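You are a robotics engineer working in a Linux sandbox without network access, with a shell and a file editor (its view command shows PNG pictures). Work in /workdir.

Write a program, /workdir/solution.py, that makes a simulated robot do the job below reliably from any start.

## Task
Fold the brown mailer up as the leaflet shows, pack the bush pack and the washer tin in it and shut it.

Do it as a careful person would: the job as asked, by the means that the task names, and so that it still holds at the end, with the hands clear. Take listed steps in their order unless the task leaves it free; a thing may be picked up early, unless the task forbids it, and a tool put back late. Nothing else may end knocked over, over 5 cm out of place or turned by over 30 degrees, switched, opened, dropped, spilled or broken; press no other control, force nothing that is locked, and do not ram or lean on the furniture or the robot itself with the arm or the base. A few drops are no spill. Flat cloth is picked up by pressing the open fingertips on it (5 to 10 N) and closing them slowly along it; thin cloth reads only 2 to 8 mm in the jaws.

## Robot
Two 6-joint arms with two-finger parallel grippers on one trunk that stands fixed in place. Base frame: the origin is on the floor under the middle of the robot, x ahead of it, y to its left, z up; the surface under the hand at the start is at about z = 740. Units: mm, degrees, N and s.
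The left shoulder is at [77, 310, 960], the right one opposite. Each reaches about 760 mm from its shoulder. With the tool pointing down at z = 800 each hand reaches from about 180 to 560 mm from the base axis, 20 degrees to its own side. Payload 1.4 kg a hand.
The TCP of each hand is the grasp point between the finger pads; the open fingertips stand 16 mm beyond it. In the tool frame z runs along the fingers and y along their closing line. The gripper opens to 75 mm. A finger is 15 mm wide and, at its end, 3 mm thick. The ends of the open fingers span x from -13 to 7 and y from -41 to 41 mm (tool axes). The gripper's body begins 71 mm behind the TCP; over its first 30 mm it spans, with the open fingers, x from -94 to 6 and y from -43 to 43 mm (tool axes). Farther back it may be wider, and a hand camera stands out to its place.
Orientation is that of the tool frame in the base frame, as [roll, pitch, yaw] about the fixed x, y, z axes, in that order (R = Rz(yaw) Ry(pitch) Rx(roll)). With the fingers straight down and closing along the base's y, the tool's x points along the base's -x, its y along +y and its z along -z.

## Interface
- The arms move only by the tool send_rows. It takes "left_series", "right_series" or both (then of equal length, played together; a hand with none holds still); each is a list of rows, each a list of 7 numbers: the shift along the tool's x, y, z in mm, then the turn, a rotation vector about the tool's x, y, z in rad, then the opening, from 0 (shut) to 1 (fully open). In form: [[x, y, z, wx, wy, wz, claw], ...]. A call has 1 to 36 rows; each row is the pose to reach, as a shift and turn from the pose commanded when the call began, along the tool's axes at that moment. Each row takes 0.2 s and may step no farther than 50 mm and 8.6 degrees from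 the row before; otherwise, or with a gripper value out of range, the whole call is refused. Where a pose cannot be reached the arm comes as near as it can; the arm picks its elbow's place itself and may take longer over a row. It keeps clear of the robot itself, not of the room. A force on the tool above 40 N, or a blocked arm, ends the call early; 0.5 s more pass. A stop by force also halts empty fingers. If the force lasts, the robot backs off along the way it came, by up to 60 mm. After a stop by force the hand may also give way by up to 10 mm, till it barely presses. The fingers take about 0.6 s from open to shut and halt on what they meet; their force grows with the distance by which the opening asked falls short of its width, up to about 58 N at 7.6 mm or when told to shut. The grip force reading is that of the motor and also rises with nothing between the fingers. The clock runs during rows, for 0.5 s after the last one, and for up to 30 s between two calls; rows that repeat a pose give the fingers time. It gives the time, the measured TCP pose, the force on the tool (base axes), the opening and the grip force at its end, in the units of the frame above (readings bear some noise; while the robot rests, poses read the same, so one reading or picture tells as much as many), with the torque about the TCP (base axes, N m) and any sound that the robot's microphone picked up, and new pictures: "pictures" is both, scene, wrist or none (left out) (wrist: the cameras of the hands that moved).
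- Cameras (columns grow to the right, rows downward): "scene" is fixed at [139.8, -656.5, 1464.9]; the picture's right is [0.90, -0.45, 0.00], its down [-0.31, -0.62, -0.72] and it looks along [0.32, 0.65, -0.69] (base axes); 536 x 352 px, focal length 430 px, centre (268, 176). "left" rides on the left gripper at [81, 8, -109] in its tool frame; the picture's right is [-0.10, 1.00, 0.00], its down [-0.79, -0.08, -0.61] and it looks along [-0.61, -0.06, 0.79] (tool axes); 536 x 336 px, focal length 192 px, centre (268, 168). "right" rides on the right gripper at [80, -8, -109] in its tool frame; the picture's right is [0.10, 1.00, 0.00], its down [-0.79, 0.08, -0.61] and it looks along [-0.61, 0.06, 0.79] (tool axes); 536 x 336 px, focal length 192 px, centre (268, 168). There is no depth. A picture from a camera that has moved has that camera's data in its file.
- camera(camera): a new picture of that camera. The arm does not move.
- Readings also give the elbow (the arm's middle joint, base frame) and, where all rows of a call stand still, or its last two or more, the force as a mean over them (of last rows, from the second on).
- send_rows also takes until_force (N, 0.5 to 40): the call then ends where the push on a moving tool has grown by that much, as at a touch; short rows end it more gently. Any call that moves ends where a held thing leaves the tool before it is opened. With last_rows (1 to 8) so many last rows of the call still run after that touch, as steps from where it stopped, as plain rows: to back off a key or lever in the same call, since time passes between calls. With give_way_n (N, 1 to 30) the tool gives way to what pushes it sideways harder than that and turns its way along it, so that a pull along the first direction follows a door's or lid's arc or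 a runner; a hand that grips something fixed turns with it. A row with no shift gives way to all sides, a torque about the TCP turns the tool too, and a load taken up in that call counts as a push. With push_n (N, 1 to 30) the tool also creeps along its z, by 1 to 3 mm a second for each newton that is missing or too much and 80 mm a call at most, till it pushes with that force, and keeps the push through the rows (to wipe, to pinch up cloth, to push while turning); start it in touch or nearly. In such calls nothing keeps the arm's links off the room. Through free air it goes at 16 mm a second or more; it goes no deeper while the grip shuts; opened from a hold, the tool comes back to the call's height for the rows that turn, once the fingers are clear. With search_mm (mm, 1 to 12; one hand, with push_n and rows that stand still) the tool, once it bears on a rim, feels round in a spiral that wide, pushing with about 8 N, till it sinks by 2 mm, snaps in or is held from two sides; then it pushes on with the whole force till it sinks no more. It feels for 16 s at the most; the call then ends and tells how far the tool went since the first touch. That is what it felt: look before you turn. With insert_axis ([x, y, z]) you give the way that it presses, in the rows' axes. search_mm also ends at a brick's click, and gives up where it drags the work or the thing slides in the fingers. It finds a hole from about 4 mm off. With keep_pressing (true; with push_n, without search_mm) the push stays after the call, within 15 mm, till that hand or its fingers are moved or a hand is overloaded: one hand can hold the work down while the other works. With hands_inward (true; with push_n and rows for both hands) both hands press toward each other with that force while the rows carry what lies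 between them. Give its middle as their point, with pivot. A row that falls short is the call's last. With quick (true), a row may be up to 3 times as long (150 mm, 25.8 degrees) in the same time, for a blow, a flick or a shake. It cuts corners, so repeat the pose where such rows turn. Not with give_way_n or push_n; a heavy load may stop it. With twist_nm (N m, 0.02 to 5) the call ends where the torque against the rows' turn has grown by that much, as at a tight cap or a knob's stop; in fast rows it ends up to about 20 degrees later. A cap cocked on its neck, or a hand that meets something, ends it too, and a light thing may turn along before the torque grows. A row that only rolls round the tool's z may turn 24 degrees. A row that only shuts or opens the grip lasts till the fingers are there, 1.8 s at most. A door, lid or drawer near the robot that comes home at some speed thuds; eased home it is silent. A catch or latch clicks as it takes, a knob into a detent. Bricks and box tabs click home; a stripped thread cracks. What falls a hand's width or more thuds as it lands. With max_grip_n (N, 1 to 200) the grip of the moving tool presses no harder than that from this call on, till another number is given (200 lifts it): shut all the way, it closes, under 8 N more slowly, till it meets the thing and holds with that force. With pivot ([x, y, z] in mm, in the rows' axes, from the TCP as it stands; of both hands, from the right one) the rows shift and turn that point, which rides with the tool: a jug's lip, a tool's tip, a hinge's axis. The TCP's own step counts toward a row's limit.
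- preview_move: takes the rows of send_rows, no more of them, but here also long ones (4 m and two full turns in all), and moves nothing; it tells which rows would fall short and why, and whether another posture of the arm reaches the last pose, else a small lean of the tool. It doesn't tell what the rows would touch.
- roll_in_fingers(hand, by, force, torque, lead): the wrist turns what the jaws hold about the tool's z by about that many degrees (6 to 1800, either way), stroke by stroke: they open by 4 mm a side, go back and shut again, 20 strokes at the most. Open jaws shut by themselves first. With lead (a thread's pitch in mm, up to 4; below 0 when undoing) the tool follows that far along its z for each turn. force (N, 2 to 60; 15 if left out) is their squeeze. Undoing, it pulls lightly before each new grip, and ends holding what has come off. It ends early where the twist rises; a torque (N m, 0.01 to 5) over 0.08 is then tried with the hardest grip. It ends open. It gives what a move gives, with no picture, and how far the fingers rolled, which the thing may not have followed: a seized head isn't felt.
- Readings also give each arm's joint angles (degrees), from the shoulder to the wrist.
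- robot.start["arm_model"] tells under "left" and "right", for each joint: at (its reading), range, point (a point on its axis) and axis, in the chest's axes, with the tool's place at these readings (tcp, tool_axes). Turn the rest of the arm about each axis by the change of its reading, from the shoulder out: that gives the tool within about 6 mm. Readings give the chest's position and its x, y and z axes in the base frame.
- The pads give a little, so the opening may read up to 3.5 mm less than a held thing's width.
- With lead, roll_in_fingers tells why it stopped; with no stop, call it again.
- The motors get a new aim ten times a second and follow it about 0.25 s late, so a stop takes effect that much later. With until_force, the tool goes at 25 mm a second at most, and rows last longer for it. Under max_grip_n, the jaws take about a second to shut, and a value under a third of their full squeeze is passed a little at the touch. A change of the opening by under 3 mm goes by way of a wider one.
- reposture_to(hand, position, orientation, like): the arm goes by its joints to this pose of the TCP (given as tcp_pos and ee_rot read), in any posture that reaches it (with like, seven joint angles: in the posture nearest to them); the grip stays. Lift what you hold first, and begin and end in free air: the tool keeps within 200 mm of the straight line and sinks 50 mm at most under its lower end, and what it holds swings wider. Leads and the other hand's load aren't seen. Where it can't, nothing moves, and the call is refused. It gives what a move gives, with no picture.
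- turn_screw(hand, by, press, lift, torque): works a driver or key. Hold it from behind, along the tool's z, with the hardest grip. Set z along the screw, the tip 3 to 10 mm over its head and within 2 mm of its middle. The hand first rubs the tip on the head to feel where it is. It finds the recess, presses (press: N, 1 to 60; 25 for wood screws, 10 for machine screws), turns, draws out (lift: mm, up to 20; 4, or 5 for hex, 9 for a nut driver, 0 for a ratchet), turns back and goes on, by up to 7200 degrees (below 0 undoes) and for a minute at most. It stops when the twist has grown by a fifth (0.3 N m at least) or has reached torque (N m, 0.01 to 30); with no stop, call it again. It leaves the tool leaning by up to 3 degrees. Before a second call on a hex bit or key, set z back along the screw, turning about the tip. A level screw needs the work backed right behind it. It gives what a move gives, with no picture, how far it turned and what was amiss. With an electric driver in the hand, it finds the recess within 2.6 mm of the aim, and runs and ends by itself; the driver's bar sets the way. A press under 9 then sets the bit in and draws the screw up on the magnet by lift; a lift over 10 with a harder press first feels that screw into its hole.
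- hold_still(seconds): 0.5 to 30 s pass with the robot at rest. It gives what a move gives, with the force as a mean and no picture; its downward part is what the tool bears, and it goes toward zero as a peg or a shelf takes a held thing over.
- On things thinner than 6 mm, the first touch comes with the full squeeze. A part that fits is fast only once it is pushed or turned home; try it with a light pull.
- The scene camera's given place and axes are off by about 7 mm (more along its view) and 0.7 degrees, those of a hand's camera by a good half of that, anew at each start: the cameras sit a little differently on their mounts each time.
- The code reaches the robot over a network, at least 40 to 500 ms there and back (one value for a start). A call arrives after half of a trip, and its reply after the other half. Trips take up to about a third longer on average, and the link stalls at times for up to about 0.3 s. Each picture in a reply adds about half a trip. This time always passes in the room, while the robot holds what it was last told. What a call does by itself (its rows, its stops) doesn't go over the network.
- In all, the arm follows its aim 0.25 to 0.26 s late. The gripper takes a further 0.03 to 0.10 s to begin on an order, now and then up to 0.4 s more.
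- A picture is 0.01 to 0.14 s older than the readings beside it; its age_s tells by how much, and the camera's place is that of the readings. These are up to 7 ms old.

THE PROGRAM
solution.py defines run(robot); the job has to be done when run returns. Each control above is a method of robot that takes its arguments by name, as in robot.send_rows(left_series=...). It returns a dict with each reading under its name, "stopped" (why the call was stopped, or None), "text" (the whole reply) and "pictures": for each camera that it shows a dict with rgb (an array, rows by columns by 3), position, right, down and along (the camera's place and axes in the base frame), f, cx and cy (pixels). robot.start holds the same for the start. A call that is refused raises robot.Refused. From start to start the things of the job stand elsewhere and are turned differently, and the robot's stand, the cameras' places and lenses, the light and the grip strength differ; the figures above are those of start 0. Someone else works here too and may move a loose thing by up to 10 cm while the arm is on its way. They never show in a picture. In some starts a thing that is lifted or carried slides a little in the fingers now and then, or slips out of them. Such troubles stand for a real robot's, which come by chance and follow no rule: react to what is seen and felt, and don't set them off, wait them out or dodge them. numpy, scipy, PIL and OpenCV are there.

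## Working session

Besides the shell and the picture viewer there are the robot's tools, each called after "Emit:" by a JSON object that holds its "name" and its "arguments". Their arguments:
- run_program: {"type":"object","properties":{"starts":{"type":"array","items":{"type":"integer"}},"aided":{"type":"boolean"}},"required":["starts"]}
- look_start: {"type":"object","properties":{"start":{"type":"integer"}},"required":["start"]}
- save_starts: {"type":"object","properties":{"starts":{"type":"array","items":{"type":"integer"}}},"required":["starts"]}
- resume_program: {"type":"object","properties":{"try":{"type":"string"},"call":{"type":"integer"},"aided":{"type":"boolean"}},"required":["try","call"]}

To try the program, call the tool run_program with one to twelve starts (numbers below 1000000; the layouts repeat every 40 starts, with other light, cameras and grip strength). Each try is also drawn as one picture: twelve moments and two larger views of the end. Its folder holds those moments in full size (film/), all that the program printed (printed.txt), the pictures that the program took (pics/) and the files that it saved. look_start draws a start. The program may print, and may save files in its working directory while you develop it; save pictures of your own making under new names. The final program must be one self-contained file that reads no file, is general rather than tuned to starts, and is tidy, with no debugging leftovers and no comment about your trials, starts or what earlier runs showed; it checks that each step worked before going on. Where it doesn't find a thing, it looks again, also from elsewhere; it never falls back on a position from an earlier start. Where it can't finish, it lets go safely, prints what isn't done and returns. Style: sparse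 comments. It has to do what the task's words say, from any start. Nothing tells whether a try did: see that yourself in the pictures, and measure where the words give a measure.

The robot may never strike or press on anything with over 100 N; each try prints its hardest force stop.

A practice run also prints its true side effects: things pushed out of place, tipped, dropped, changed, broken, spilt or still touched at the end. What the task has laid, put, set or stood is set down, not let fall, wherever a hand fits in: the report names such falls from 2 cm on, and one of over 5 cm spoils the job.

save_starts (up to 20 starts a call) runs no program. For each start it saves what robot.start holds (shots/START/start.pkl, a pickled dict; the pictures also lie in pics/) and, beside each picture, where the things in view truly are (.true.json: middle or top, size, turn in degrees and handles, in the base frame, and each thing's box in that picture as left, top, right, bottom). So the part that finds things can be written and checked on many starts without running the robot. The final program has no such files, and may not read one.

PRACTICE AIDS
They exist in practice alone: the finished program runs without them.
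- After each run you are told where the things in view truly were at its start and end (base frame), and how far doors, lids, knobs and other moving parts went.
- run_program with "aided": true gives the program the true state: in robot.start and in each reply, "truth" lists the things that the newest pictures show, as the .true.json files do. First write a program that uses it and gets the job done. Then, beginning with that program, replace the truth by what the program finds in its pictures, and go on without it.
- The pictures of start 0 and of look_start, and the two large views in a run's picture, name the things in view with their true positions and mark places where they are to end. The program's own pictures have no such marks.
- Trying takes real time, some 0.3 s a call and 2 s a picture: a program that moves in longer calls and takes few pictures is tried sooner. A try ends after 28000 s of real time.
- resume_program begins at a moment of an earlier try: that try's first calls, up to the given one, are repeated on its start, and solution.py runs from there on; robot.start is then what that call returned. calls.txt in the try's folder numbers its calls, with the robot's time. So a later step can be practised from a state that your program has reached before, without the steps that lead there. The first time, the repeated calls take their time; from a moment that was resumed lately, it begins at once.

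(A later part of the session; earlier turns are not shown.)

```bash
cd /workdir && ls && wc -l src/*.py && cat src/kin.py src/card.py
```

```text
b.sh
cal.py
cal2.py
cal3.py
chk.py
des.py
dry.py
dry.txt
ed.py
exp
fing.py
geo.py
gl.py
gl2.py
last.sh
lg.py
log.pkl
mk.py
mont.py
o.sh
out.txt
pics
runs
sh.sh
shots
snaps.pkl
solution.py
src
src_aided_ok
start0
t.py
v
vis.py
   33 src/aided.py
  148 src/arms.py
   45 src/card.py
   42 src/dev.py
  323 src/fold.py
   96 src/kin.py
  222 src/vision.py
  909 total
import re

import cv2
import numpy as np
from scipy import ndimage
from scipy.optimize import least_squares
from scipy.spatial.transform import Rotation

X, Y, Z = np.eye(3)
DOWN = np.diag([-1.0, 1.0, -1.0])
HANDS = ('left', 'right')
SIDE = {'left': 1.0, 'right': -1.0}


def vec(*a):
    return np.array(a, float)


def unit(v):
    return np.asarray(v, float) / np.linalg.norm(v)


def expm(w):
    return cv2.Rodrigues(np.asarray(w, float))[0]


def logm(R):
    return Rotation.from_matrix(R).as_rotvec()


def rot(axis, deg):
    return expm(unit(axis) * np.radians(deg))


def frame(R=None, p=(0, 0, 0)):
    T = np.eye(4)
    if R is not None:
        T[:3, :3] = R
    T[:3, 3] = p
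    return T


def inv(T):
    return frame(T[:3, :3].T, -T[:3, :3].T @ T[:3, 3])


def apply(T, p):
    return np.asarray(p, float) @ T[:3, :3].T + T[:3, 3]


def about(point, axis, deg):
    R = rot(axis, deg)
    return frame(R, np.asarray(point, float) - R @ point)


def wrap(deg):
    return (deg + 180.0) % 360.0 - 180.0


JOINT_LO = vec(-148, -88, 2, -88, 2, -118)
JOINT_HI = vec(173, 118, 175, 88, 178, 118)
JOINT_ZERO = vec(0, 0, 90, 90, 90, 0)
JOINT_AT = vec((60, 0, 960), (80, 0, 960), (80, 0, 1224), (325, 0, 1284), (325, 0, 1210), (325, 0, 1210))
TCP_AT = vec(281, 0, 1043.7)


def chain(hand, q):
    """Tool frame, joint axes and joint points for the joint angles q."""
    s = SIDE[hand]
    T, axes, points = frame(p=(0, 300 * s, 0)), [], []
    for p, a, d in zip(JOINT_AT, (-s * Z, Y, Y, Y, s * X, s * Z), q - JOINT_ZERO):
        axes.append(T[:3, :3] @ a)
        points.append(apply(T, p))
        T = T @ about(p, a, d)
    return T @ frame(DOWN, TCP_AT), np.array(axes), np.array(points)


def joints_for(hand, T):
    """Joint angles for the tool frame T, and the least margin to a limit (degrees)."""
    s = SIDE[hand]
    x, z = T[:3, 0], T[:3, 2]
    w = T[:3, 3] - 166.3 * z - 44 * x - vec(60, 300 * s, 960)
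    yaw = np.arctan2(w[1], w[0])
    out, across = vec(np.cos(yaw), np.sin(yaw), 0), vec(-np.sin(yaw), np.cos(yaw), 0)
    pitch = np.arctan2(-z @ out, -z[2])
    side = np.arcsin(np.clip(z @ across, -1, 1))
    r, h = w @ out - 20 + 74 * np.sin(pitch), w[2] + 74 * np.cos(pitch)
    d, fore = np.hypot(r, h), np.hypot(245, 60)
    over = max(0.0, d - 264 - fore + 0.01)
    d -= over
    q2 = np.arctan2(r, h) - np.arccos(np.clip((264 ** 2 + d * d - fore ** 2) / (2 * 264 * d), -1, 1))
    q3 = np.arccos(np.clip((d * d - 264 ** 2 - fore ** 2) / (2 * 264 * fore), -1, 1)) + np.arctan2(60, 245)
    x0 = expm(across * pitch) @ -out
    roll = np.arctan2(np.cross(x0, x) @ z, x0 @ x)
    q = np.degrees([-s * yaw, q2, q3, pitch + np.pi - q2 - q3, np.pi / 2 + s * side, -s * roll])
    return q, min((q - JOINT_LO).min(), (JOINT_HI - q).min(), (q[2] - 24) / 2) - over


THICK = 2.8


def both_halves(*half):
    return list(half) + [(-x, y) for x, y in half[::-1] if x]


def die_cut():
    """Name: (parent, hinge point, way out from the hinge, outline), all in the flat blank."""
    ear = [(84.8, 57.2), (130, 57.2), (134, 61), (134, 101), (109.2, 115.1), (84.8, 116.6)]
    panels = {
        'base': (None, (0, 0), Y, both_halves((88.2, -54), (88.2, 54))),
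        'front wall': ('base', (0, -54), -Y, both_halves(
            (0, -107.6), (6, -109.3), (9.6, -113.4), (10.8, -118.5), (84.8, -118.5), (84.8, -54))),
        'back wall': ('base', (0, 54), Y, both_halves((84.8, 54), (84.8, 118.8), (76.7, 118.8))),
        'lid': ('back wall', (0, 118.8), Y, both_halves((76.7, 118.8), (76.7, 223.5))),
        'tuck flap': ('lid', (0, 223.5), Y, both_halves(
            (72, 223.5), (71.7, 267), (68, 275), (63, 279.5), (56, 281.8))),
    }
    for side, s in (('right ', 1), ('left ', -1)):
        for name, parent, outline in (
                ('front ear', 'front wall', [(x, -y) for x, y in ear[::-1]]),
                ('back ear', 'back wall', ear),
                ('outer wall', 'base', [(88.2, -55.4), (153.2, -55.4), (153.2, 55.4), (88.2, 55.4)]),
                ('wall top', side + 'outer wall', [(153.2, -52), (160.1, -52), (160.1, 52), (153.2, 52)]),
                ('inner wall', side + 'wall top', [
                    (160.1, -51.4), (222.6, -48.3), (222.6, -39), (225.8, -37), (225.8, -19), (222.6, -17),
                    (222.6, 17), (225.8, 19), (225.8, 37), (222.6, 39), (222.6, 48.3), (160.1, 51.4)]),
                ('lid wing', 'lid', [(76.7, 122), (82, 122.5), (96.5, 127.8), (111.5, 139.2), (125.2, 155.5),
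                                     (132.3, 166.3), (132.3, 197.2), (76.7, 216.6)])):
            panels[side + name] = (parent, (s * outline[0][0], 0), s * X, [(s * x, y) for x, y in outline][::s])
    return panels


PANELS = die_cut()


def panel_frames(pose, angles):
    frames = {}
    for name, (parent, hinge, way, _) in PANELS.items():
        frames[name] = pose if parent is None else frames[parent] @ about(
            (*hinge, THICK / 2), (way[1], -way[0], 0), angles.get(name, 0))
    return frames
```

```bash
cd /workdir && cat src/arms.py
```

```text
STIFFNESS = vec(250, 250, 200, 14, 14, 12)
OPEN = 75.0
FACING = np.array([[0.0, -1, 0], [-1, 0, 0], [0, 0, -1]])
REST = dict(x=300, y=-40, z=220, out=15, front=0, spin=0, tilt=0, gap=OPEN, off=0, fx=0, fy=0, press=0, bear=1)


class Setback(Exception):
    """A step did not come off; it may be tried again."""


def attitude(out, front, spin, tilt=0):
    return rot(X, tilt) @ rot(Y, out) @ rot(X, front) @ rot(Z, spin) @ FACING


def leans(R):
    spin, front, out = Rotation.from_matrix(R @ FACING.T).as_euler('zxy', degrees=True)
    return dict(out=out, front=front, spin=spin)


def apart(A, B):
    return np.linalg.norm((A - B)[:3, 3]), np.degrees(np.linalg.norm(logm(A[:3, :3].T @ B[:3, :3])))


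def within_limits(starts, goals):
    rows = []
    for goal in goals:
        n = 1 + int(max(np.max(np.divide(apart(A, B), (48, 8.3))) for A, (B, _) in zip(starts, goal)))
        legs = [(A, inv(A) @ B, gap) for A, (B, gap) in zip(starts, goal)]
        rows += [[(A @ frame(expm(logm(D[:3, :3]) * k / n), D[:3, 3] * k / n), gap) for A, D, gap in legs]
                 for k in range(1, n + 1)]
        starts = [B for B, _ in goal]
    return rows


class Hand:
    """Waypoints are written for the right hand and mirrored for the left one.

    x, y, z: the fingertips in the anchor frame (x outward, y toward the lid); off: that point's offset along
    the closing line; out, front, spin: lean and roll; fx, fy, press: the force that the soft joints are to give.
    """

    def __init__(self, name, anchor):
        self.name, self.s = name, -SIDE[name]
        self.anchor, self.at = anchor, dict(REST)
        self.trim, self.mount, self.table_tint = np.zeros(10), None, 0.0
        self.sent, self.rows = None, []

    def tool(self, p):
        R = attitude(p['out'], p['front'], p['spin'], p['tilt'])
        T = frame(R, vec(p['x'], p['y'], p['z']) - R @ (0, p['off'], 16))
        return self.anchor @ np.diag([self.s, 1, 1, 1]) @ T @ np.diag([1, self.s, 1, 1])

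    def margin(self, **changes):
        return joints_for(self.name, self.order(dict(self.at, **changes)))[1]

    def order(self, p):
        T = self.tool(p)
        q = joints_for(self.name, T)[0]
        _, axes, points = chain(self.name, q)
        force = self.anchor[:3, :3] @ (self.s * p['fx'], p['fy'], -p['press'])
        torque = np.cross(axes, apply(T, (0, self.s * p['off'] * p['bear'], 16)) - points) @ force / 1000
        q = q - self.trim[:6] + np.degrees(torque / STIFFNESS)
        return chain(self.name, np.clip(q, JOINT_LO + 0.5, JOINT_HI - 0.5))[0]

    def to(self, step=35, turn=7.5, **changes):
        a, b = self.at, dict(self.at, **changes)
        shift, angle = apart(self.tool(a), self.tool(b))
        n = 1 + int(max(shift / step, angle / turn, abs(a['press'] - b['press']) / 9))
        for k in range(1, n + 1):
            p = {key: a[key] + (b[key] - a[key]) * k / n for key in b}
            self.rows.append((self.order(p), p['gap']))
        self.at = b
        return self

    def dwell(self, rows):
        for _ in range(rows):
            self.to()
        return self


class Arms:
    def __init__(self, robot, anchor):
        self.robot, self.reply = robot, robot.start
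        self.left, self.right = self.hands = [Hand(name, anchor) for name in HANDS]
        self.heard = ''

    def other(self, hand):
        return self.left if hand is self.right else self.right

    def reading(self, hand):
        R = Rotation.from_euler('xyz', self.reply[hand.name + '_ee_rot'], degrees=True).as_matrix()
        return frame(R, self.reply[hand.name + '_tcp_pos'])

    def joints(self, hand):
        return joints_for(hand.name, self.reading(hand))[0]

    def opening(self, hand):
        return self.reply[hand.name + '_opening']

    def tip(self, hand):
        """Where the waypoint's point has got to, in the waypoint's terms."""
        T = inv(hand.anchor) @ chain(hand.name, self.joints(hand) + hand.trim[:6])[0]
        return apply(T, (0, hand.s * hand.at['off'], 16)) * (hand.s, 1, 1)

    def jump(self, hand, **changes):
        hand.at = dict(hand.at, **changes)
        T = hand.order(hand.at)
        self.reply = self.robot.reposture_to(
            hand=hand.name, position=T[:3, 3].tolist(),
            orientation=Rotation.from_matrix(T[:3, :3]).as_euler('xyz', degrees=True).tolist(),
            like=np.insert(joints_for(hand.name, T)[0], 2, 0).tolist())
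        hand.sent = T

    def play(self, carrying=False, **options):
        """Sends the queued waypoints of both hands together."""
        busy = [hand for hand in self.hands if hand.rows]
        length = max(len(hand.rows) for hand in busy)
        goals = [[hand.rows[min(i, len(hand.rows) - 1)] for hand in busy] for i in range(length)]
        for hand in busy:
            hand.rows = []
        for _ in range(20):
            goals = within_limits([hand.sent for hand in busy], goals)
            part, series = goals[:36], {}
            for k, hand in enumerate(busy):
                steps = [(inv(hand.sent) @ row[k][0], row[k][1]) for row in part]
                series[hand.name + '_series'] = [
                    np.r_[D[:3, 3], logm(D[:3, :3]), np.clip(gap / OPEN, 0, 1)].tolist() for D, gap in steps]
            self.reply = self.robot.send_rows(**series, **options)
            self.heard += self.reply['text']
            stop = self.reply['stopped']
            for k, hand in enumerate(busy):
                hand.sent = self.reading(hand) if stop else part[-1][k][0]
            # A fold that gives way between the jaws reads like a lost grip.
            if stop and (carrying or 'left the tool' not in stop):
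                raise Setback(stop)
            row = re.search(r'row (\d+)', stop or '')
            goals = goals[int(row.group(1)) - 1 if row else len(part):]
            if not goals:
                return
        raise Setback('the move was stopped again and again')

    def wait(self, seconds):
        self.reply = self.robot.hold_still(seconds=seconds)

    def picture(self, camera):
        return self.robot.camera(camera=camera)['pictures'][camera]
```

```bash
cd /workdir && cat src/fold.py
```

```text
def arc(r, deg, aside=0.0):
    """A point r along a panel raised by deg, and aside off its underside: (way out, height)."""
    s, c = np.sin(np.radians(deg)), np.cos(np.radians(deg))
    return r * c + aside * s, THICK / 2 + r * s - aside * c


def way_of(deg):
    return vec(np.cos(np.radians(deg)), np.sin(np.radians(deg)))


def sweep(a, b, step):
    return np.linspace(a, b, 2 + int(abs(b - a) / step))[1:]


class Job(Base):
    def approach(self, hand, **place):
        hand.anchor = self.pose
        return hand.to(**dict(REST, out=0) | place)

    def rest(self, *hands):
        for hand in hands:
            hand.to(**REST)
        self.play()
        for hand in hands:
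            self.arms.jump(hand)

    def pinch_lift(self, hand, x, y, way, top, hold=0, grip=10, dbg=0):
        """One finger stands at (x, y) behind the hinge, the other levers the panel up by its edge."""
        spin = 90 * abs(way[1])
        sign = way[0] + way[1]

        def tilt(deg, z, width, slide=0.0, **more):
            return dict(x=x + way[0] * slide, y=y + way[1] * slide, z=THICK + z, out=-way[0] * deg,
                        front=way[1] * deg, spin=spin, off=sign * width / 2, **more)

        self.approach(hand, **tilt(-2, 50, OPEN))
        self.play()
        self.look(hand)
        self.approach(hand, **tilt(-2, 8, OPEN))
        hand.to(step=5, z=THICK, bear=0.68).to(press=27)
        self.play()
        hand.to(gap=0).dwell(4)
        self.play(max_grip_n=grip)
        if dbg: self.peek(hand)
        for deg in sweep(-2, top, 6):
            hand.to(**tilt(deg, 0, 72 - 2 * (deg / 45) ** 2, 1.5, bear=1))
            if dbg: self.peek(hand,tag=round(deg))
        self.peek(hand,tag='top')
        if hold: self.arms.wait(hold)
        hand.to(**tilt(top, 1, 70, 1.5, gap=OPEN, press=0)).to(**tilt(top, 8, 70, 4))
        hand.to(**tilt(top - 7, 40, 70, 4))
        self.play(max_grip_n=200)
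        self.look(hand)

    def lift_back(self, hand, top=48, x=95, grip=16, **k):
        self.pinch_lift(hand, x, 43.7, (0, 1), top, 6, grip, **k)
        hand.to(z=120, front=20)

    def lift_front(self, hand, top=40):
        self.pinch_lift(hand, 60, -46.5, (0, -1), top, 6)
        hand.to(z=120, front=0)

    def lift_inner(self, hand, top=40):
        self.pinch_lift(hand, 150.6, 0, (1, 0), top, 6)
        hand.to(z=120, out=0)

    def hold(self, hand, x, y, press=22, **pose):
        self.approach(hand, x=x, y=y, z=110, **pose)
        hand.to(z=12).to(step=5, z=THICK).to(press=press)
        self.play()

    def slide(self, hand):
        for _ in range(2):
            self.look(hand)
            self.hold(hand, 0, 20, press=24)
            a, b = hand.anchor, frame(rot(Z, -90), (375, -10, 740))
            D = inv(a) @ b
            for k in np.linspace(0, 1, 8):
                hand.anchor = a @ frame(expm(logm(D[:3, :3]) * k), D[:3, 3] * k)
                hand.to(press=10)
            hand.to(press=0).to(z=100)
            self.play()
        self.look(hand)

    def release(self, hand):
        hand.to(press=0, fx=0, fy=0).to(z=hand.at['z'] + 10).to(x=hand.at['x'] + 60, z=110)
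        self.play()

    def swing_lid(self, hand, top, hold):
        def behind(deg, clear=0, x=56, load=0):
            r, aside, out, front = (np.interp(deg, (60, 100, 115, 130), v) for v in (
                (195, 190, 120, 56), (22, 9, 8, 4), (50, 50, 40, 28), (20, 8, 0, 0)))
            way, z = arc(r, deg, aside + clear)
            fy, up = arc(0, deg, -load / r)
            return dict(x=x, y=54 + way, z=z, out=out, front=front, spin=0, gap=0, fy=fy, press=1.4 - up)

        self.look(hand)
        start = self.angles['back wall'] if top < 120 else 52
        self.approach(hand, **behind(start, -10, 170))
        hand.to(**behind(start, 12, 100)).to(**behind(start, 12))
        for deg in sweep(start, top, 5):
            hand.to(**behind(deg, load=220))
        self.peek(hand, None, tag='top')
        self.arms.wait(hold)
        for deg in sweep(top, 0.5 * top, 7):
            hand.to(**behind(deg, 6))
        hand.to(x=170)
        self.rest(hand)

    def raise_back(self, hand, other):
        self.look()
        self.hold(other, 65, -15, out=45, front=22, spin=100, gap=15)
        self.swing_lid(hand, 105, 3)
        self.release(other)

    def crease_back(self, hand, other):
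        self.look(other)
        self.hold(other, 190, 0, out=30, spin=90)
        self.swing_lid(hand, 143, 9)
        self.look(hand)

    def crease_front(self, hand, other, top=143):
        def behind(deg, r, load=0, **more):
            way, z = arc(r, deg, 3)
            fy, up = arc(0, deg, load / r)
            return dict(x=-30, y=-54 - way, z=max(z, 5), out=25, front=16, spin=90, gap=0, fy=fy, press=up - 1.4) | more

        self.approach(hand, **behind(0, 78, z=120, front=0))
        hand.to(**behind(0, 78, z=40, front=10)).to(**behind(0, 78, front=12)).to(step=8, **behind(0, 58))
        for deg in sweep(0, top, 10):
            hand.to(**behind(deg, np.interp(deg, (0, 40, 90), (58, 48, 52)), min(220, 5 * deg)))
        self.peek(hand, tag='top')
        self.arms.wait(9)
        for deg in sweep(top, 100, 15):
            hand.to(**behind(deg, 54))
        hand.to(z=130, front=0)
        self.rest(hand)
        self.release(other)
        self.look(hand, other)

    def pinch_front(self, hand):
        self.look(hand)
        self.approach(hand, x=70, y=-60, z=130, out=42, spin=90, gap=45)
        hand.to(x=31, y=-54, z=85).to(step=15, z=38).to(gap=0).dwell(2)
        self.peek(hand)

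    def fold_ear(self, hand, way, top=170):
        def behind(deg, aside, **more):
            along, inward = arc(37, deg, aside)
            lean = dict(z=24, out=50, front=0, spin=90) if way < 0 else dict(
                z=32, out=np.interp(deg, (20, 140), (50, 31)), front=np.interp(deg, (120, 165), (21, 26)), spin=128)
            return dict(x=84.8 + along, y=way * (55.4 - inward), gap=0, **lean) | more

        self.approach(hand, **behind(0, 24, x=220, z=110))
        hand.to(x=175, z=45).to(**behind(0, 24))
        self.peek(hand)
        for deg in sweep(0, top, 14):
            hand.to(**behind(deg, 5))
        self.peek(hand, tag='top')
        self.arms.wait(8)
        for deg in sweep(top, 85, 20):
            hand.to(**behind(deg, 6))
        hand.to(x=170, z=80, y=0)
        self.peek(hand)

    def roll_side(self, hand, other, grip=24):
        level = dict(other.at)
        other.to(x=level['x'] + 7, z=level['z'] + 8, out=level['out'] + 10, turn=3)
        self.approach(hand, x=250, y=-12, z=90, out=50, front=25, gap=0)
        self.peek(hand)
        hand.to(x=242, z=12).to(step=12, x=195, z=12)
        self.peek(hand)
        hand.to(step=12, x=192, z=32, out=58)
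        self.play()
        other.to(**level, turn=3)
        for deg in sweep(18, 90, 8):
            way, z = arc(105, deg, 4)
            gap = np.interp(deg, (50, 90), (0, 52))
            hand.to(x=88.2 + way, z=z, out=60, gap=gap, off=gap / 2)
        for deg in sweep(0, 155, 10):
            way, z = arc(np.interp(deg, (0, 90), (47, 40)), 90 + deg, 2)
            x, z = np.interp(deg, (0, 90), (88, 81.3)) + way, 66 + z
            across, down = 91 - x, max(0, z - 48)
            gap = np.hypot(across, down)
            hand.to(x=x, z=z, out=min(60, np.degrees(np.arctan2(down, across))), gap=gap, off=gap / 2)
        self.peek(hand)
        hand.to(x=84, z=self.arms.tip(hand)[2] - 1, off=0, gap=0).dwell(5)
        self.arms.heard = ''
        self.peek(hand, max_grip_n=48)
        hand.dwell(2).to(out=-9, turn=1.5)
        self.peek(hand, max_grip_n=10)
        hand.to(gap=40, out=0).dwell(1).to(z=95, y=-35, out=10)
        self.play(max_grip_n=200)
        hand.to(gap=0, x=84, y=-5, out=15).dwell(2).to(z=74).to(step=3, z=68).to(press=20).dwell(3)
        self.peek(hand)
        hand.to(press=0).to(z=110, x=120)
        self.peek(hand)

    def let_go(self, hand):
        hand.to(gap=40).dwell(1).to(z=90, x=hand.at['x'] + 30).to(z=140, x=130)
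        self.rest(hand)

    def item(self, hand, name):
        self.arms.picture(hand.name); self.arms.picture('scene')
        t = [t for t in self.arms.robot.truth if t['name'] == name][0]
        note('  ', name, t['centre'], t['yaw'], t['tilt'])
        yaw = (t['yaw'] + 90) % 180 - 180 if name == 'bush pack' else -80
        return frame(rot(Z, yaw), (*t['centre'][:2], 740))

    def stow(self, hand, name):
        self.take(hand, name)
        self.look()
        hand.anchor = self.pose
        self.arms.jump(hand, x=250, y=-30, z=130)
        hand.to(x=28, y=-20, z=95).to(y=2, z=80).to(step=15, z=20).to(step=5, z=10)
        self.peek(hand)
        hand.to(gap=61).dwell(2).to(step=15, z=80).to(y=-30, z=110).to(x=200)
        self.play(max_grip_n=200)
        self.item(hand, name)
        self.rest(hand)

    def pinch_lid(self, hand):
        self.look(hand)
        self.approach(hand, x=170, y=62, z=230, out=45, spin=90, tilt=-3, gap=50)
        hand.to(x=100, z=205).to(step=15, x=52, z=156).to(gap=0).dwell(2)
        self.peek(hand)

    def leave_lid(self, hand):
        hand.to(gap=50).dwell(1).to(x=100, z=205).to(x=170, z=230)
        self.rest(hand)

    def fold_wing(self, hand, top=160):
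        def behind(deg, aside, **more):
            along, inward = arc(40, deg, aside)
            return dict(x=76.7 + along, y=61 - inward, z=125, gap=0, out=62, front=np.interp(deg, (0, 90), (0, 40)),
                        spin=-30) | more

        self.approach(hand, **behind(0, 25, x=200))
        hand.to(**behind(0, 25))
        for deg in sweep(0, top, 12):
            hand.to(**behind(deg, 6))
            if deg % 45 < 11: self.peek(hand, tag=round(deg))
        self.peek(hand, tag='top')
        self.arms.wait(8)
        for deg in sweep(top, 80, 20):
            hand.to(**behind(deg, 8))
        hand.to(x=200, z=160)
        self.peek(hand)

    def fold_tuck(self, hand, top=76):
        def grasp(deg, r=30, x=38):
            way, z = arc(r, 90 + deg)
            return dict(x=x, y=62 + way + max(0, deg) * 0.25, z=169 + z, out=60, tilt=deg)

        hand.to(gap=30).dwell(1).to(step=15, **grasp(-3)).to(gap=0).dwell(2)
        for deg in sweep(-3, top, 7):
            hand.to(**grasp(deg))
            if deg % 26 < 6.5: self.peek(hand, tag=round(deg))
        self.peek(hand, None)
        self.arms.wait(8)
        for deg in sweep(top, 50, 7):
            hand.to(**grasp(deg))
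        hand.to(gap=30).dwell(1).to(**grasp(50, 70, 130))
        self.rest(hand)

    def shut(self, hand, other):
        def astride(lid, tuck, tilt, gap=42, aside=2, front=4.5, rear=2.5):
            along, down = way_of(90 + lid), way_of(90 + lid + tuck)
            r = 38 if gap > 42 else np.linalg.solve(np.c_[-down, -along], 39 * way_of(tilt))[0]
            y, z = vec(np.interp(lid, (10, 60), (hinge, 57)), 66.2) + 104.7 * along + r * down + aside * way_of(lid + tuck)
            force = front * way_of(lid + tuck) + rear * way_of(lid)
            return dict(x=0, y=y, z=z, gap=gap, off=gap / 2, out=24, tilt=tilt, spin=90, fy=-force[0], press=force[1],
                        bear=0.5)

        self.look(hand, other)
        hinge = 54 + arc(65, self.angles['back wall'])[0]
        lean = self.angles['back wall'] + self.angles['lid'] - 90
        self.approach(other, x=170, y=95, z=80, out=56, front=-13, gap=0)
        other.to(x=110, z=25).to(x=15).to(y=hinge + 4)
        self.peek(other)
        self.approach(hand, **astride(0, 50, 8, 62, 2, 0, 0) | dict(x=140, z=235))
        hand.to(x=0, z=225).to(step=15, **astride(lean, 50, 8, 62, 6, 0, 0))
        for lid, tuck in ((lean, 70), (lean + 6, 90), (12, 108)):
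            hand.to(step=10, **astride(lid, tuck, 8, 62, rear=0))
        self.peek(hand)
        for lid, tilt in ((18, 8), (30, 12), (42, 18), (54, 26), (62, 30), (68, 34)):
            hand.to(step=10, **astride(lid, 112, tilt))
            self.peek(hand, tag=lid)
        y, z = vec(hand.at['y'], hand.at['z']) + 42 * way_of(34)
        hand.at.update(y=y, z=z, off=-21, bear=-0.5)
        hand.to(gap=OPEN, off=-OPEN / 2, tilt=10, z=z - 6, y=y - 2, fy=0, press=4, bear=1, step=6, turn=4)
        self.peek(hand)
        hand.to(step=4, y=-18, z=66, press=10)
        self.peek(hand)
        self.arms.wait(12)
        hand.to(step=4, z=80, press=0).to(z=150)
        self.peek(hand)
        other.to(y=85).to(x=120).to(x=180, z=100)
        self.rest(hand, other)
        self.look()
        self.arms.wait(30)
        self.look()

    def take(self, hand, name):
        place = self.item(hand, name)
        hand.anchor = place
        self.arms.jump(hand, x=0, y=-30, z=150, out=0, front=27)
        hand.to(y=0, z=45).to(step=12, z=7).to(gap=0).dwell(4)
        self.peek(hand, max_grip_n=30)
        hand.to(y=-15, z=130)
        self.play(carrying=True)

    def stage(self, hand, name):
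        self.take(hand, name)
        hand.anchor = self.bench
        self.arms.jump(hand, x=260, y=120, z=130)
        hand.to(y=135, z=30).to(step=6, z=7)
        self.play(carrying=True)
        hand.to(gap=OPEN).dwell(2).to(z=120)
        self.play(max_grip_n=200)
        self.rest(hand)
```

```bash
cd /workdir && cat src/vision.py src/dev.py src/aided.py mk.py o.sh
```

```text
TABLE = 740.0
FOLDS = list(PANELS)[1:]
# The two fingers' outlines as the left camera sees them, from their inner faces.
FINGER_RIMS = (
    vec((-43.5, -24, -61.7), (5.6, -24.4, -61.5), (7.6, -22.5, -55), (7.4, -5.6, -14.4), (7.1, -1.1, 11),
        (16.6, -1.1, 18.8), (15.4, -0.8, 23.3), (-9.7, 0.6, 12.8), (-48.6, -1.1, -35.3)),
    vec((5.8, -33.9, -70.8), (4.9, -34.9, -64.6), (6.9, -31.9, -64.2), (5.3, -10.9, -63.1), (-30.1, 0.9, -14.5),
        (-6, 0.4, 15.4), (2.6, 0.6, 16.4), (7.2, 2.2, 11), (7.4, 7, -14.6), (7.6, 21.4, -49.4), (4.4, 24.5, -51.9),
        (3.4, 25.1, -69), (-51, 26.3, -68)))


def solve(residual, x, centre, sigma, scale, rounds=2):
    """Robust least squares; sigma is each value's spread about centre, and 0 holds it fixed."""
    free, x = np.flatnonzero(sigma), np.array(x, float)
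    for _ in range(rounds):
        r = residual(x)
        J = np.array([(residual(x + 0.01 * e) - r) / 0.01 for e in np.eye(len(x))[free]]).T
        step, pull = np.zeros(len(free)), 1 / sigma[free] ** 2
        for _ in range(6):
            weighted = J.T / (scale ** 2 + (r + J @ step) ** 2) / 4
            step = np.linalg.solve(weighted @ J + np.diag(pull), pull * (centre - x)[free] - weighted @ r)
        x[free] += step
    return x


def dotted(corners, step):
    """Points along a polyline and its direction at each."""
    points, ways = [], []
    for a, b in zip(corners, corners[1:]):
        n = max(1, int(np.linalg.norm(b - a) / step))
        points += [a + (b - a) * (k + 0.5) / n for k in range(n)]
        ways += [unit(b - a)] * n
    return np.array(points), np.array(ways)


def block(xs, ys, zs):
    return vec(*[(x, y, z) for x in xs for y in ys for z in zs])


def gripper_solids(gap):
    finger = np.vstack([block((-88, 7), (0, 26), (-71, -55)), block((-8, 7), (0, 3), (16,))]) + Y * gap / 2
    return [finger, finger * (1, -1, 1), block((-94, 7), (-48, 48), (-93, -62)), block((-74, 0), (-36, 36), (-200, -93))]


def sample(image, uv):
    uv = uv.astype(np.float32)
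    return cv2.remap(image, uv[..., 0], uv[..., 1], cv2.INTER_LINEAR, borderValue=(np.nan,) * 3)


def falling_edges(image, uv, normal, reach, span=1.5):
    """Where the image falls most steeply along each normal, and by how much."""
    along, k = np.arange(-reach - span - 0.5, reach + span + 0.6, 0.5), int(4 * span)
    profile = sample(image, uv[:, None] + normal[:, None] * along[:, None])
    fall, along = np.nan_to_num(profile[:, :-k] - profile[:, k:]), along[:-k] + span
    best = 1 + (fall * (1 - 0.3 * (along / reach) ** 2))[:, 1:-1].argmax(1)
    a, b, c = (fall[np.arange(len(uv)), best + i] for i in (-1, 0, 1))
    shift = along[best] + 0.5 * np.clip(0.5 * (c - a) / np.maximum(2 * b - a - c, 1e-6), -1, 1)
    return uv + normal * shift[:, None], b * (a > 0) * (c > 0)


OUTLINES = [vec(*[(x, y, 0) for x, y in panel[3]]) for panel in PANELS.values()]
RIMS = [dotted(np.vstack([outline, outline[:1]]), 5) for outline in OUTLINES]
RIM, RIM_WAY = (np.vstack(part) for part in zip(*RIMS))
RIM_PANEL = np.concatenate([[i] * len(points) for i, (points, _) in enumerate(RIMS)])


def pose_of(state):
    """The mailer's state is x, y, turn, lift, two tilts and then its folds."""
    return frame(rot(Z, state[2]) @ expm(np.radians([*state[4:6], 0])), (*state[:2], TABLE + state[3]))


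def frames_of(state):
    return np.array(list(panel_frames(pose_of(state), dict(zip(FOLDS, state[6:]))).values()))


def on_panels(frames, panel, points):
    return np.einsum('nij,nj->ni', frames[panel, :3, :3], points) + frames[panel, :3, 3]


class View:
    """A picture of a hand's camera with the readings that go with it."""

    def __init__(self, arms, hand):
        picture = arms.reply['pictures'][hand.name]
        self.hand, self.joints, self.gap = hand, arms.joints(hand), arms.opening(hand)
        self.f, self.centre = picture['f'], vec(picture['cx'], picture['cy']) - 0.5
        self.rgb = np.asarray(picture['rgb'], np.float32)
        if hand.mount is None:
            R = Rotation.from_matrix(np.transpose([picture[k] for k in ('right', 'down', 'along')])).as_matrix()
            hand.mount = inv(arms.reading(hand)) @ frame(R, picture['position'])
        other = arms.other(hand)
        T, _, points = chain(other.name, arms.joints(other) + other.trim[:6])
        cube = block(*[(-50, 50)] * 3)
        solids = [apply(T, s) for s in gripper_solids(arms.opening(other)) + [block((0, 106), (-16, 16), (-140, -95))]]
        solids += [np.vstack([a + cube, b + cube]) for a, b in zip(points[2:4], points[3:5])]
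        solids += [apply(self.tool(hand.trim), s) for s in gripper_solids(self.gap)]
        eye, hidden = self.eye(), np.zeros(self.rgb.shape[:2], np.uint8)
        for solid in solids:
            cv2.fillConvexPoly(hidden, cv2.convexHull(self.project(eye, solid).astype(np.int32)), 1)
        self.light = np.log(cv2.GaussianBlur(self.rgb, (0, 0), 0.7) + 8)
        self.light[cv2.dilate(hidden, np.ones((11, 11))) > 0] = np.nan
        self.tint = self.light[..., 0] - self.light[..., 2] - hand.table_tint
        self.brown = np.nan_to_num(np.clip((self.tint - 0.27) / 0.12, -1, 1))

    def tool(self, trim):
        return chain(self.hand.name, self.joints + trim[:6])[0]

    def eye(self, trim=None):
        trim = self.hand.trim if trim is None else trim
        return inv(self.tool(trim) @ frame(expm(np.radians(trim[6:9]))) @ self.hand.mount)

    def project(self, eye, points):
        p = apply(eye, points)
        return p[..., :2] / np.maximum(p[..., 2:], 5) * self.f + self.centre

    def normals(self, eye, points, ways):
        uv = self.project(eye, points)
        along = self.project(eye, points + ways) - uv
        return uv, along[:, ::-1] * (1, -1) / (np.linalg.norm(along, axis=1, keepdims=True) + 1e-9)

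    def unrolled(self, image, points):
        return sample(image, self.project(self.eye(), points))

    def silhouette(self, eye, frames):
        mask = np.zeros(self.tint.shape, np.uint8)
        for T, outline in zip(frames, OUTLINES):
            cv2.fillPoly(mask, [(16 * self.project(eye @ T, outline + Z * THICK / 2)).astype(np.int32)], 1, shift=4)
        return mask

    def card_edges(self, eye, frames, reach):
        """Points of the model's outline, each with the edge that the picture shows there."""
        points = on_panels(frames, RIM_PANEL, RIM)
        uv, normal = self.normals(eye, points, on_panels(frames, RIM_PANEL, RIM + RIM_WAY) - points)

        def beyond(shift):
            return ((self.project(eye, on_panels(frames, RIM_PANEL, RIM + shift)) - uv) * normal).sum(1, keepdims=True)

        normal *= np.sign(beyond(np.cross(RIM_WAY, Z)))
        rim = RIM + THICK * Z * (beyond(Z) > 0)
        uv = self.project(eye, on_panels(frames, RIM_PANEL, rim))
        mask = self.silhouette(eye, frames).astype(np.float32)
        outer = sample(mask, uv[:, None] + normal[:, None] * vec(2, 3.5, 5)[:, None]).sum(1) < 0.3
        outer &= (apply(eye, points)[:, 2] > 40) & np.isfinite(sample(self.tint, uv[None])[0])
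        found, fall = falling_edges(self.tint, uv, normal, reach)
        use = outer & (fall > 0.13)
        return RIM_PANEL[use], rim[use], found[use], normal[use], outer.sum()


def fit_mount(views):
    """Places the camera on its gripper by the outline of the open fingers."""
    view, hand = views[0], views[0].hand
    dark = -np.sqrt(np.mean([v.rgb.max(2) for v in views], 0))
    rims = [dotted((rim + side * Y * view.gap / 2) * (1, -hand.s, 1), 3) for side, rim in zip((-1, 1), FINGER_RIMS)]
    points, ways = (np.vstack(part) for part in zip(*rims))

    def eye(x):
        return inv(hand.mount @ frame(expm(np.radians(x[:3])), x[3:]))

    x = np.zeros(6)
    for reach in (22, 14, 8, 4, 3):
        uv, normal = view.normals(eye(x), points, -hand.s * ways)
        found, fall = falling_edges(dark, uv, normal, reach, 1)
        x = solve(lambda x: ((view.project(eye(x), points) - found) * normal).sum(1)[fall > 0.8],
                  x, 0, vec(0.25, 0.25, 0.25, 3, 3, 5), reach / 8)
    hand.mount = inv(eye(x))


def grid(xs, ys, z=0.0):
    x, y = np.meshgrid(xs, ys, indexing='ij')
    return np.stack([x, y, np.full(x.shape, TABLE + z)], -1)


def learn_table_tint(views):
    middle = grid(np.arange(330, 560, 5), np.arange(-350, 350, 5))
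    tints = np.concatenate([view.unrolled(view.tint, middle).ravel() for view in views])
    views[0].hand.table_tint += float(np.median(tints[tints < np.nanpercentile(tints, 10) + 0.15]))


def best_match(evidence, points, stamp, turns):
    """Score, place and turn at which stamp(turn) fits the evidence best."""
    best = (-np.inf,)
    for turn in turns:
        weights = stamp(turn).astype(np.float32)
        score = cv2.filter2D(evidence, -1, weights / abs(weights).sum(), borderType=cv2.BORDER_CONSTANT)
        best = max(best, (score.max(), *points.reshape(-1, 3)[score.argmax(), :2], turn))
    return best


def find_blank(views):
    def stamp(turn):
        mask = np.zeros((111, 111), np.uint8)
        for outline in OUTLINES:
            cv2.fillPoly(mask, [np.round(outline @ rot(Z, turn).T / 6 + 55)[:, 1::-1].astype(np.int32)], 1)
        return 2.0 * mask - cv2.dilate(mask, np.ones((13, 13)))

    points = grid(np.arange(60, 850, 6), np.arange(-700, 700, 6))
    evidence = sum(np.nan_to_num(view.unrolled(view.brown, points)) for view in views)
    return np.r_[best_match(np.tanh(evidence / 3), points, stamp, range(-270, 90, 4))[1:], np.zeros(3 + len(FOLDS))]


def fit_mailer(views, state, spread, trim_spread, reaches):
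    """Fits the model's outline to the views; gives its state, both hands' trims and the share that fits."""
    hands, n = list(dict.fromkeys(view.hand for view in views)), len(state)
    x = centre = np.concatenate([state] + [hand.trim for hand in hands])

    def trim(x, hand):
        return x[n:].reshape(len(hands), -1)[hands.index(hand)]

    def residual(x):
        frames, parts = frames_of(x[:n]), []
        for view, (panel, rim, found, normal, _) in zip(views, edges):
            t = trim(x, view.hand)
            parts.append(((view.project(view.eye(t), on_panels(frames, panel, rim)) - found) * normal).sum(1) + t[9])
        return np.concatenate(parts)

    for reach in reaches:
        edges = [view.card_edges(view.eye(trim(x, view.hand)), frames_of(x[:n]), reach) for view in views]
        x = solve(residual, x, centre, np.concatenate([spread] + [trim_spread] * len(hands)), reach / 6, 1)
    share = (abs(residual(x)) < 1.5).sum() / max(sum(edge[4] for edge in edges), 40)
    return x[:n], {hand: trim(x, hand) for hand in hands}, share

# ---------------- development harness ----------------
import pickle, base64, traceback
np.set_printoptions(precision=1, suppress=True, linewidth=200)
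LOCAL={'outer wall':((121,0),(88.2,0)),'wall top':((156.8,0),(153.3,0)),'inner wall':((192.1,0),(160.1,0)),'front ear':((108.8,-85.1),(84.8,-87.3)),
 'back ear':((108.8,85.1),(84.8,87.3)),'lid wing':((100.8,171.6),(76.7,170))}
LOCAL={**{sd+k:[(s*x,y) for x,y in v] for sd,s in (('right ',1),('left ',-1)) for k,v in LOCAL.items()},
 'front wall':((0,-86.2),(0,-54)),'back wall':((0,86.6),(0,54)),'lid':((0,171.4),(0,118.8)),'tuck flap':((0,252.6),(0,223.5))}
def short(n): return {'front wall':'F','back wall':'B','lid':'Lid','tuck flap':'Tk'}.get(n) or n[0]+{'outer wall':'O','wall top':'T','inner wall':'I','front ear':'fe','back ear':'be','lid wing':'W'}[n.split(' ',1)[1]]
def truth_state(truth,angles):
    T={t['name'][13:]:t for t in truth if t['name'].startswith('brown mailer')}
    angles=dict(angles,**{n:t['now'] for n,t in T.items() if 'now' in t})
    if '' not in T: return None,angles
    m=T['']; F=panel_frames(np.eye(4),angles); A=[(0,0,1.4)]; B=[m['centre']]
    for n,t in T.items():
        k=n
        while k in PANELS and k in T: k=PANELS[k][0]
        if k=='base': A+=[apply(F[n],(*p,1.4)) for p in LOCAL[n]]; B+=[t['centre'],t['pivot']]
    A,B=np.array(A),np.array(B)
    P=lambda x:frame(expm(np.radians([x[4],x[5],0]))@rot(Z,x[3]),x[:3])
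    flat=m['tilt']==0
    o=least_squares(lambda x:np.r_[(apply(P(x),A)-B).ravel(),x[3]-m['yaw'],x[4:]*(3 if flat else .1),np.hypot(*x[4:])-m['tilt'],(x[2]-740)*flat*3],np.r_[m['centre'],m['yaw'],.01,.01])
    return P(o.x),angles
def brief(pose,angles):
    return ('(%.1f %.1f %.1f y%.1f t%.0f) '%(*(pose[:3,3]-(0,0,740)),np.degrees(np.arctan2(pose[1,0],pose[0,0])),np.degrees(np.arccos(min(1,pose[2,2])))) if pose is not None else '')+' '.join('%s%.0f'%(short(n),angles[n]) for n in PANELS if abs(angles.get(n,0))>=1.5)
OUT=open('out.txt','w')
def note(*a): OUT.write(' '.join(str(x) for x in a)+'\n'); OUT.flush()
class Rec:
    def __init__(s,robot,n=0):
        s.r=robot; s.start=robot.start; s.Refused=robot.Refused; s.n=n-1; s.log=[]; s.truth=[]; s.snaps={}; s.keep(robot.start,'start',{})
    def keep(s,r,name,k):
        s.n+=1
        if name!='camera': s.truth=[]
        s.truth=s.truth+list(r.get('truth') or [])*bool(r.get('pictures'))
        s.log.append(dict(r,n=s.n,call=name,args=k,pictures={c:{a:b for a,b in p.items() if a!='rgb'} for c,p in (r.get('pictures') or {}).items()}))
        x=[l for l in r['text'].split('\n') if l and not l.startswith(('left_','right_','chest','time','taken')) and 'joints allow' not in l]
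        if x: note('  !',s.n,' | '.join(x)[:200])
        return r
    def __getattr__(s,name):
        f=getattr(s.r,name)
        return lambda **k:s.keep(f(**k),name,k)
    def save(s): pickle.dump(s.log,open('log.pkl','wb')); pickle.dump(s.snaps,open('snaps.pkl','wb'))

class Base:
    def __init__(s,robot):
        s.bench=frame(rot(Z,-90),(375,0,740)); s.arms=Arms(robot,s.bench); s.left,s.right=s.arms.hands
        s.left.trim[:6]=vec(0.82,-0.78,1.08,-1.8,0.48,-4.26); s.right.trim[:6]=vec(0.48,-0.04,0.11,-0.34,1.06,0.68)
        s.pose,s.angles=truth_state(robot.truth,dict.fromkeys(PANELS,0)); s.play=s.arms.play
    def look(s,*hands,tag=''):
        for h in hands or (None,): s.arms.picture(h.name if h else 'scene')
        r=s.arms.robot; pose,s.angles=truth_state(r.truth,s.angles)
        if pose is not None: s.pose=frame(rot(Z,np.degrees(np.arctan2(pose[1,0],pose[0,0]))),(*pose[:2,3],740))
        note(r.n,tag,brief(pose,{t['name'][13:]:t['now'] for t in r.truth if 'now' in t}),*['| %s e%s F%s op%.0f'%(h.name[0],str((s.arms.tip(h)-[h.at[k] for k in 'xyz']).round().astype(int).tolist()).replace(' ',''),str((h.anchor[:3,:3].T@s.arms.reply[h.name+'_wrist_force']*(h.s,1,1)).round().astype(int).tolist()).replace(' ',''),s.arms.opening(h)) for h in hands if h])
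    def peek(s,*hands,tag='',**k):
        keep=s.pose
        if any(h.rows for h in s.arms.hands): s.play(**k)
        s.look(*hands,tag=tag); s.pose=keep
    def snap(s): return dict(pose=s.pose,angles=s.angles,hands=[dict(vars(h)) for h in s.arms.hands])
    def load(s,d):
        s.pose,s.angles=d['pose'],d['angles']
        for h,v in zip(s.arms.hands,d['hands']): vars(h).update(v); h.at=REST|h.at
def run(robot):
    snap=pickle.loads(base64.b64decode(SNAP)) if SNAP else None
    r=Rec(robot,snap['n'] if snap else 0); j=Job(r)
    try:
        if snap: j.load(snap)
        else:
            for h in j.arms.hands: j.arms.jump(h)
        for step in STEPS:
            note('==',step); eval('j.'+step,dict(j=j,L=j.left,R=j.right))
            if any(h.rows for h in j.arms.hands): j.play()
            j.arms.wait(.5); r.snaps[r.n]=pickle.dumps(dict(j.snap(),n=r.n)); note('   snap',r.n,'t',j.arms.reply['time_s'])
    except Setback as e: note('SETBACK',e); j.look(j.left,j.right,None)
    except Exception: note(traceback.format_exc())
    finally: r.save()
# python3 mk.py [run:call] step step ...
import sys,glob,pickle,base64,runpy
from dry import *
a=sys.argv[1:]; snap=b''; nodry='-n' in a; a=[x for x in a if x!='-n']
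d=Dry(19); d.start['truth']=json.load(open('shots/19/pics/000_scene.true.json'))['things']
if a[0][0].isdigit():
    r,c=a.pop(0).split(':'); R=glob.glob('runs/%03d_*'%int(r))[0]; snap=pickle.load(open(R+'/snaps.pkl','rb'))[int(c)]; S=pickle.loads(snap)
    d.T={h['name']:h['sent'] for h in S['hands']}; d.n=int(c)
    d.start['truth']=[l for l in pickle.load(open(R+'/log.pkl','rb')) if l['n']<=int(c) and l['pictures'] and l.get('truth')][-1]['truth']; print(R)
src=''.join(open(f'src/{m}.py').read() for m in 'kin card arms dev aided fold'.split())+f'\nSNAP={base64.b64encode(snap)!r}\nSTEPS={a!r}\n'
open('solution.py','w').write(src)
ns={}; exec(compile(src,'solution.py','exec'),ns); ns['STIFFNESS'][:]=1e9
ns['truth_state']=lambda t,an:(S['pose'] if snap else frame(rot(Z,-90),(375,-10,740)),dict(an,**{k:max(an[k],30) for k in ('front wall','back wall')}))
ns['run'](d); o=open('out.txt').read()
if 'Traceback' in o: print(o[o.index('Traceback'):])
if ('Traceback' in o or d.bad) and not nodry: print('NOT OK'); open('solution.py','w').write('def run(robot): pass\n')
cat $(ls -d runs/*/ | tail -1)out.txt | cut -c1-220
```

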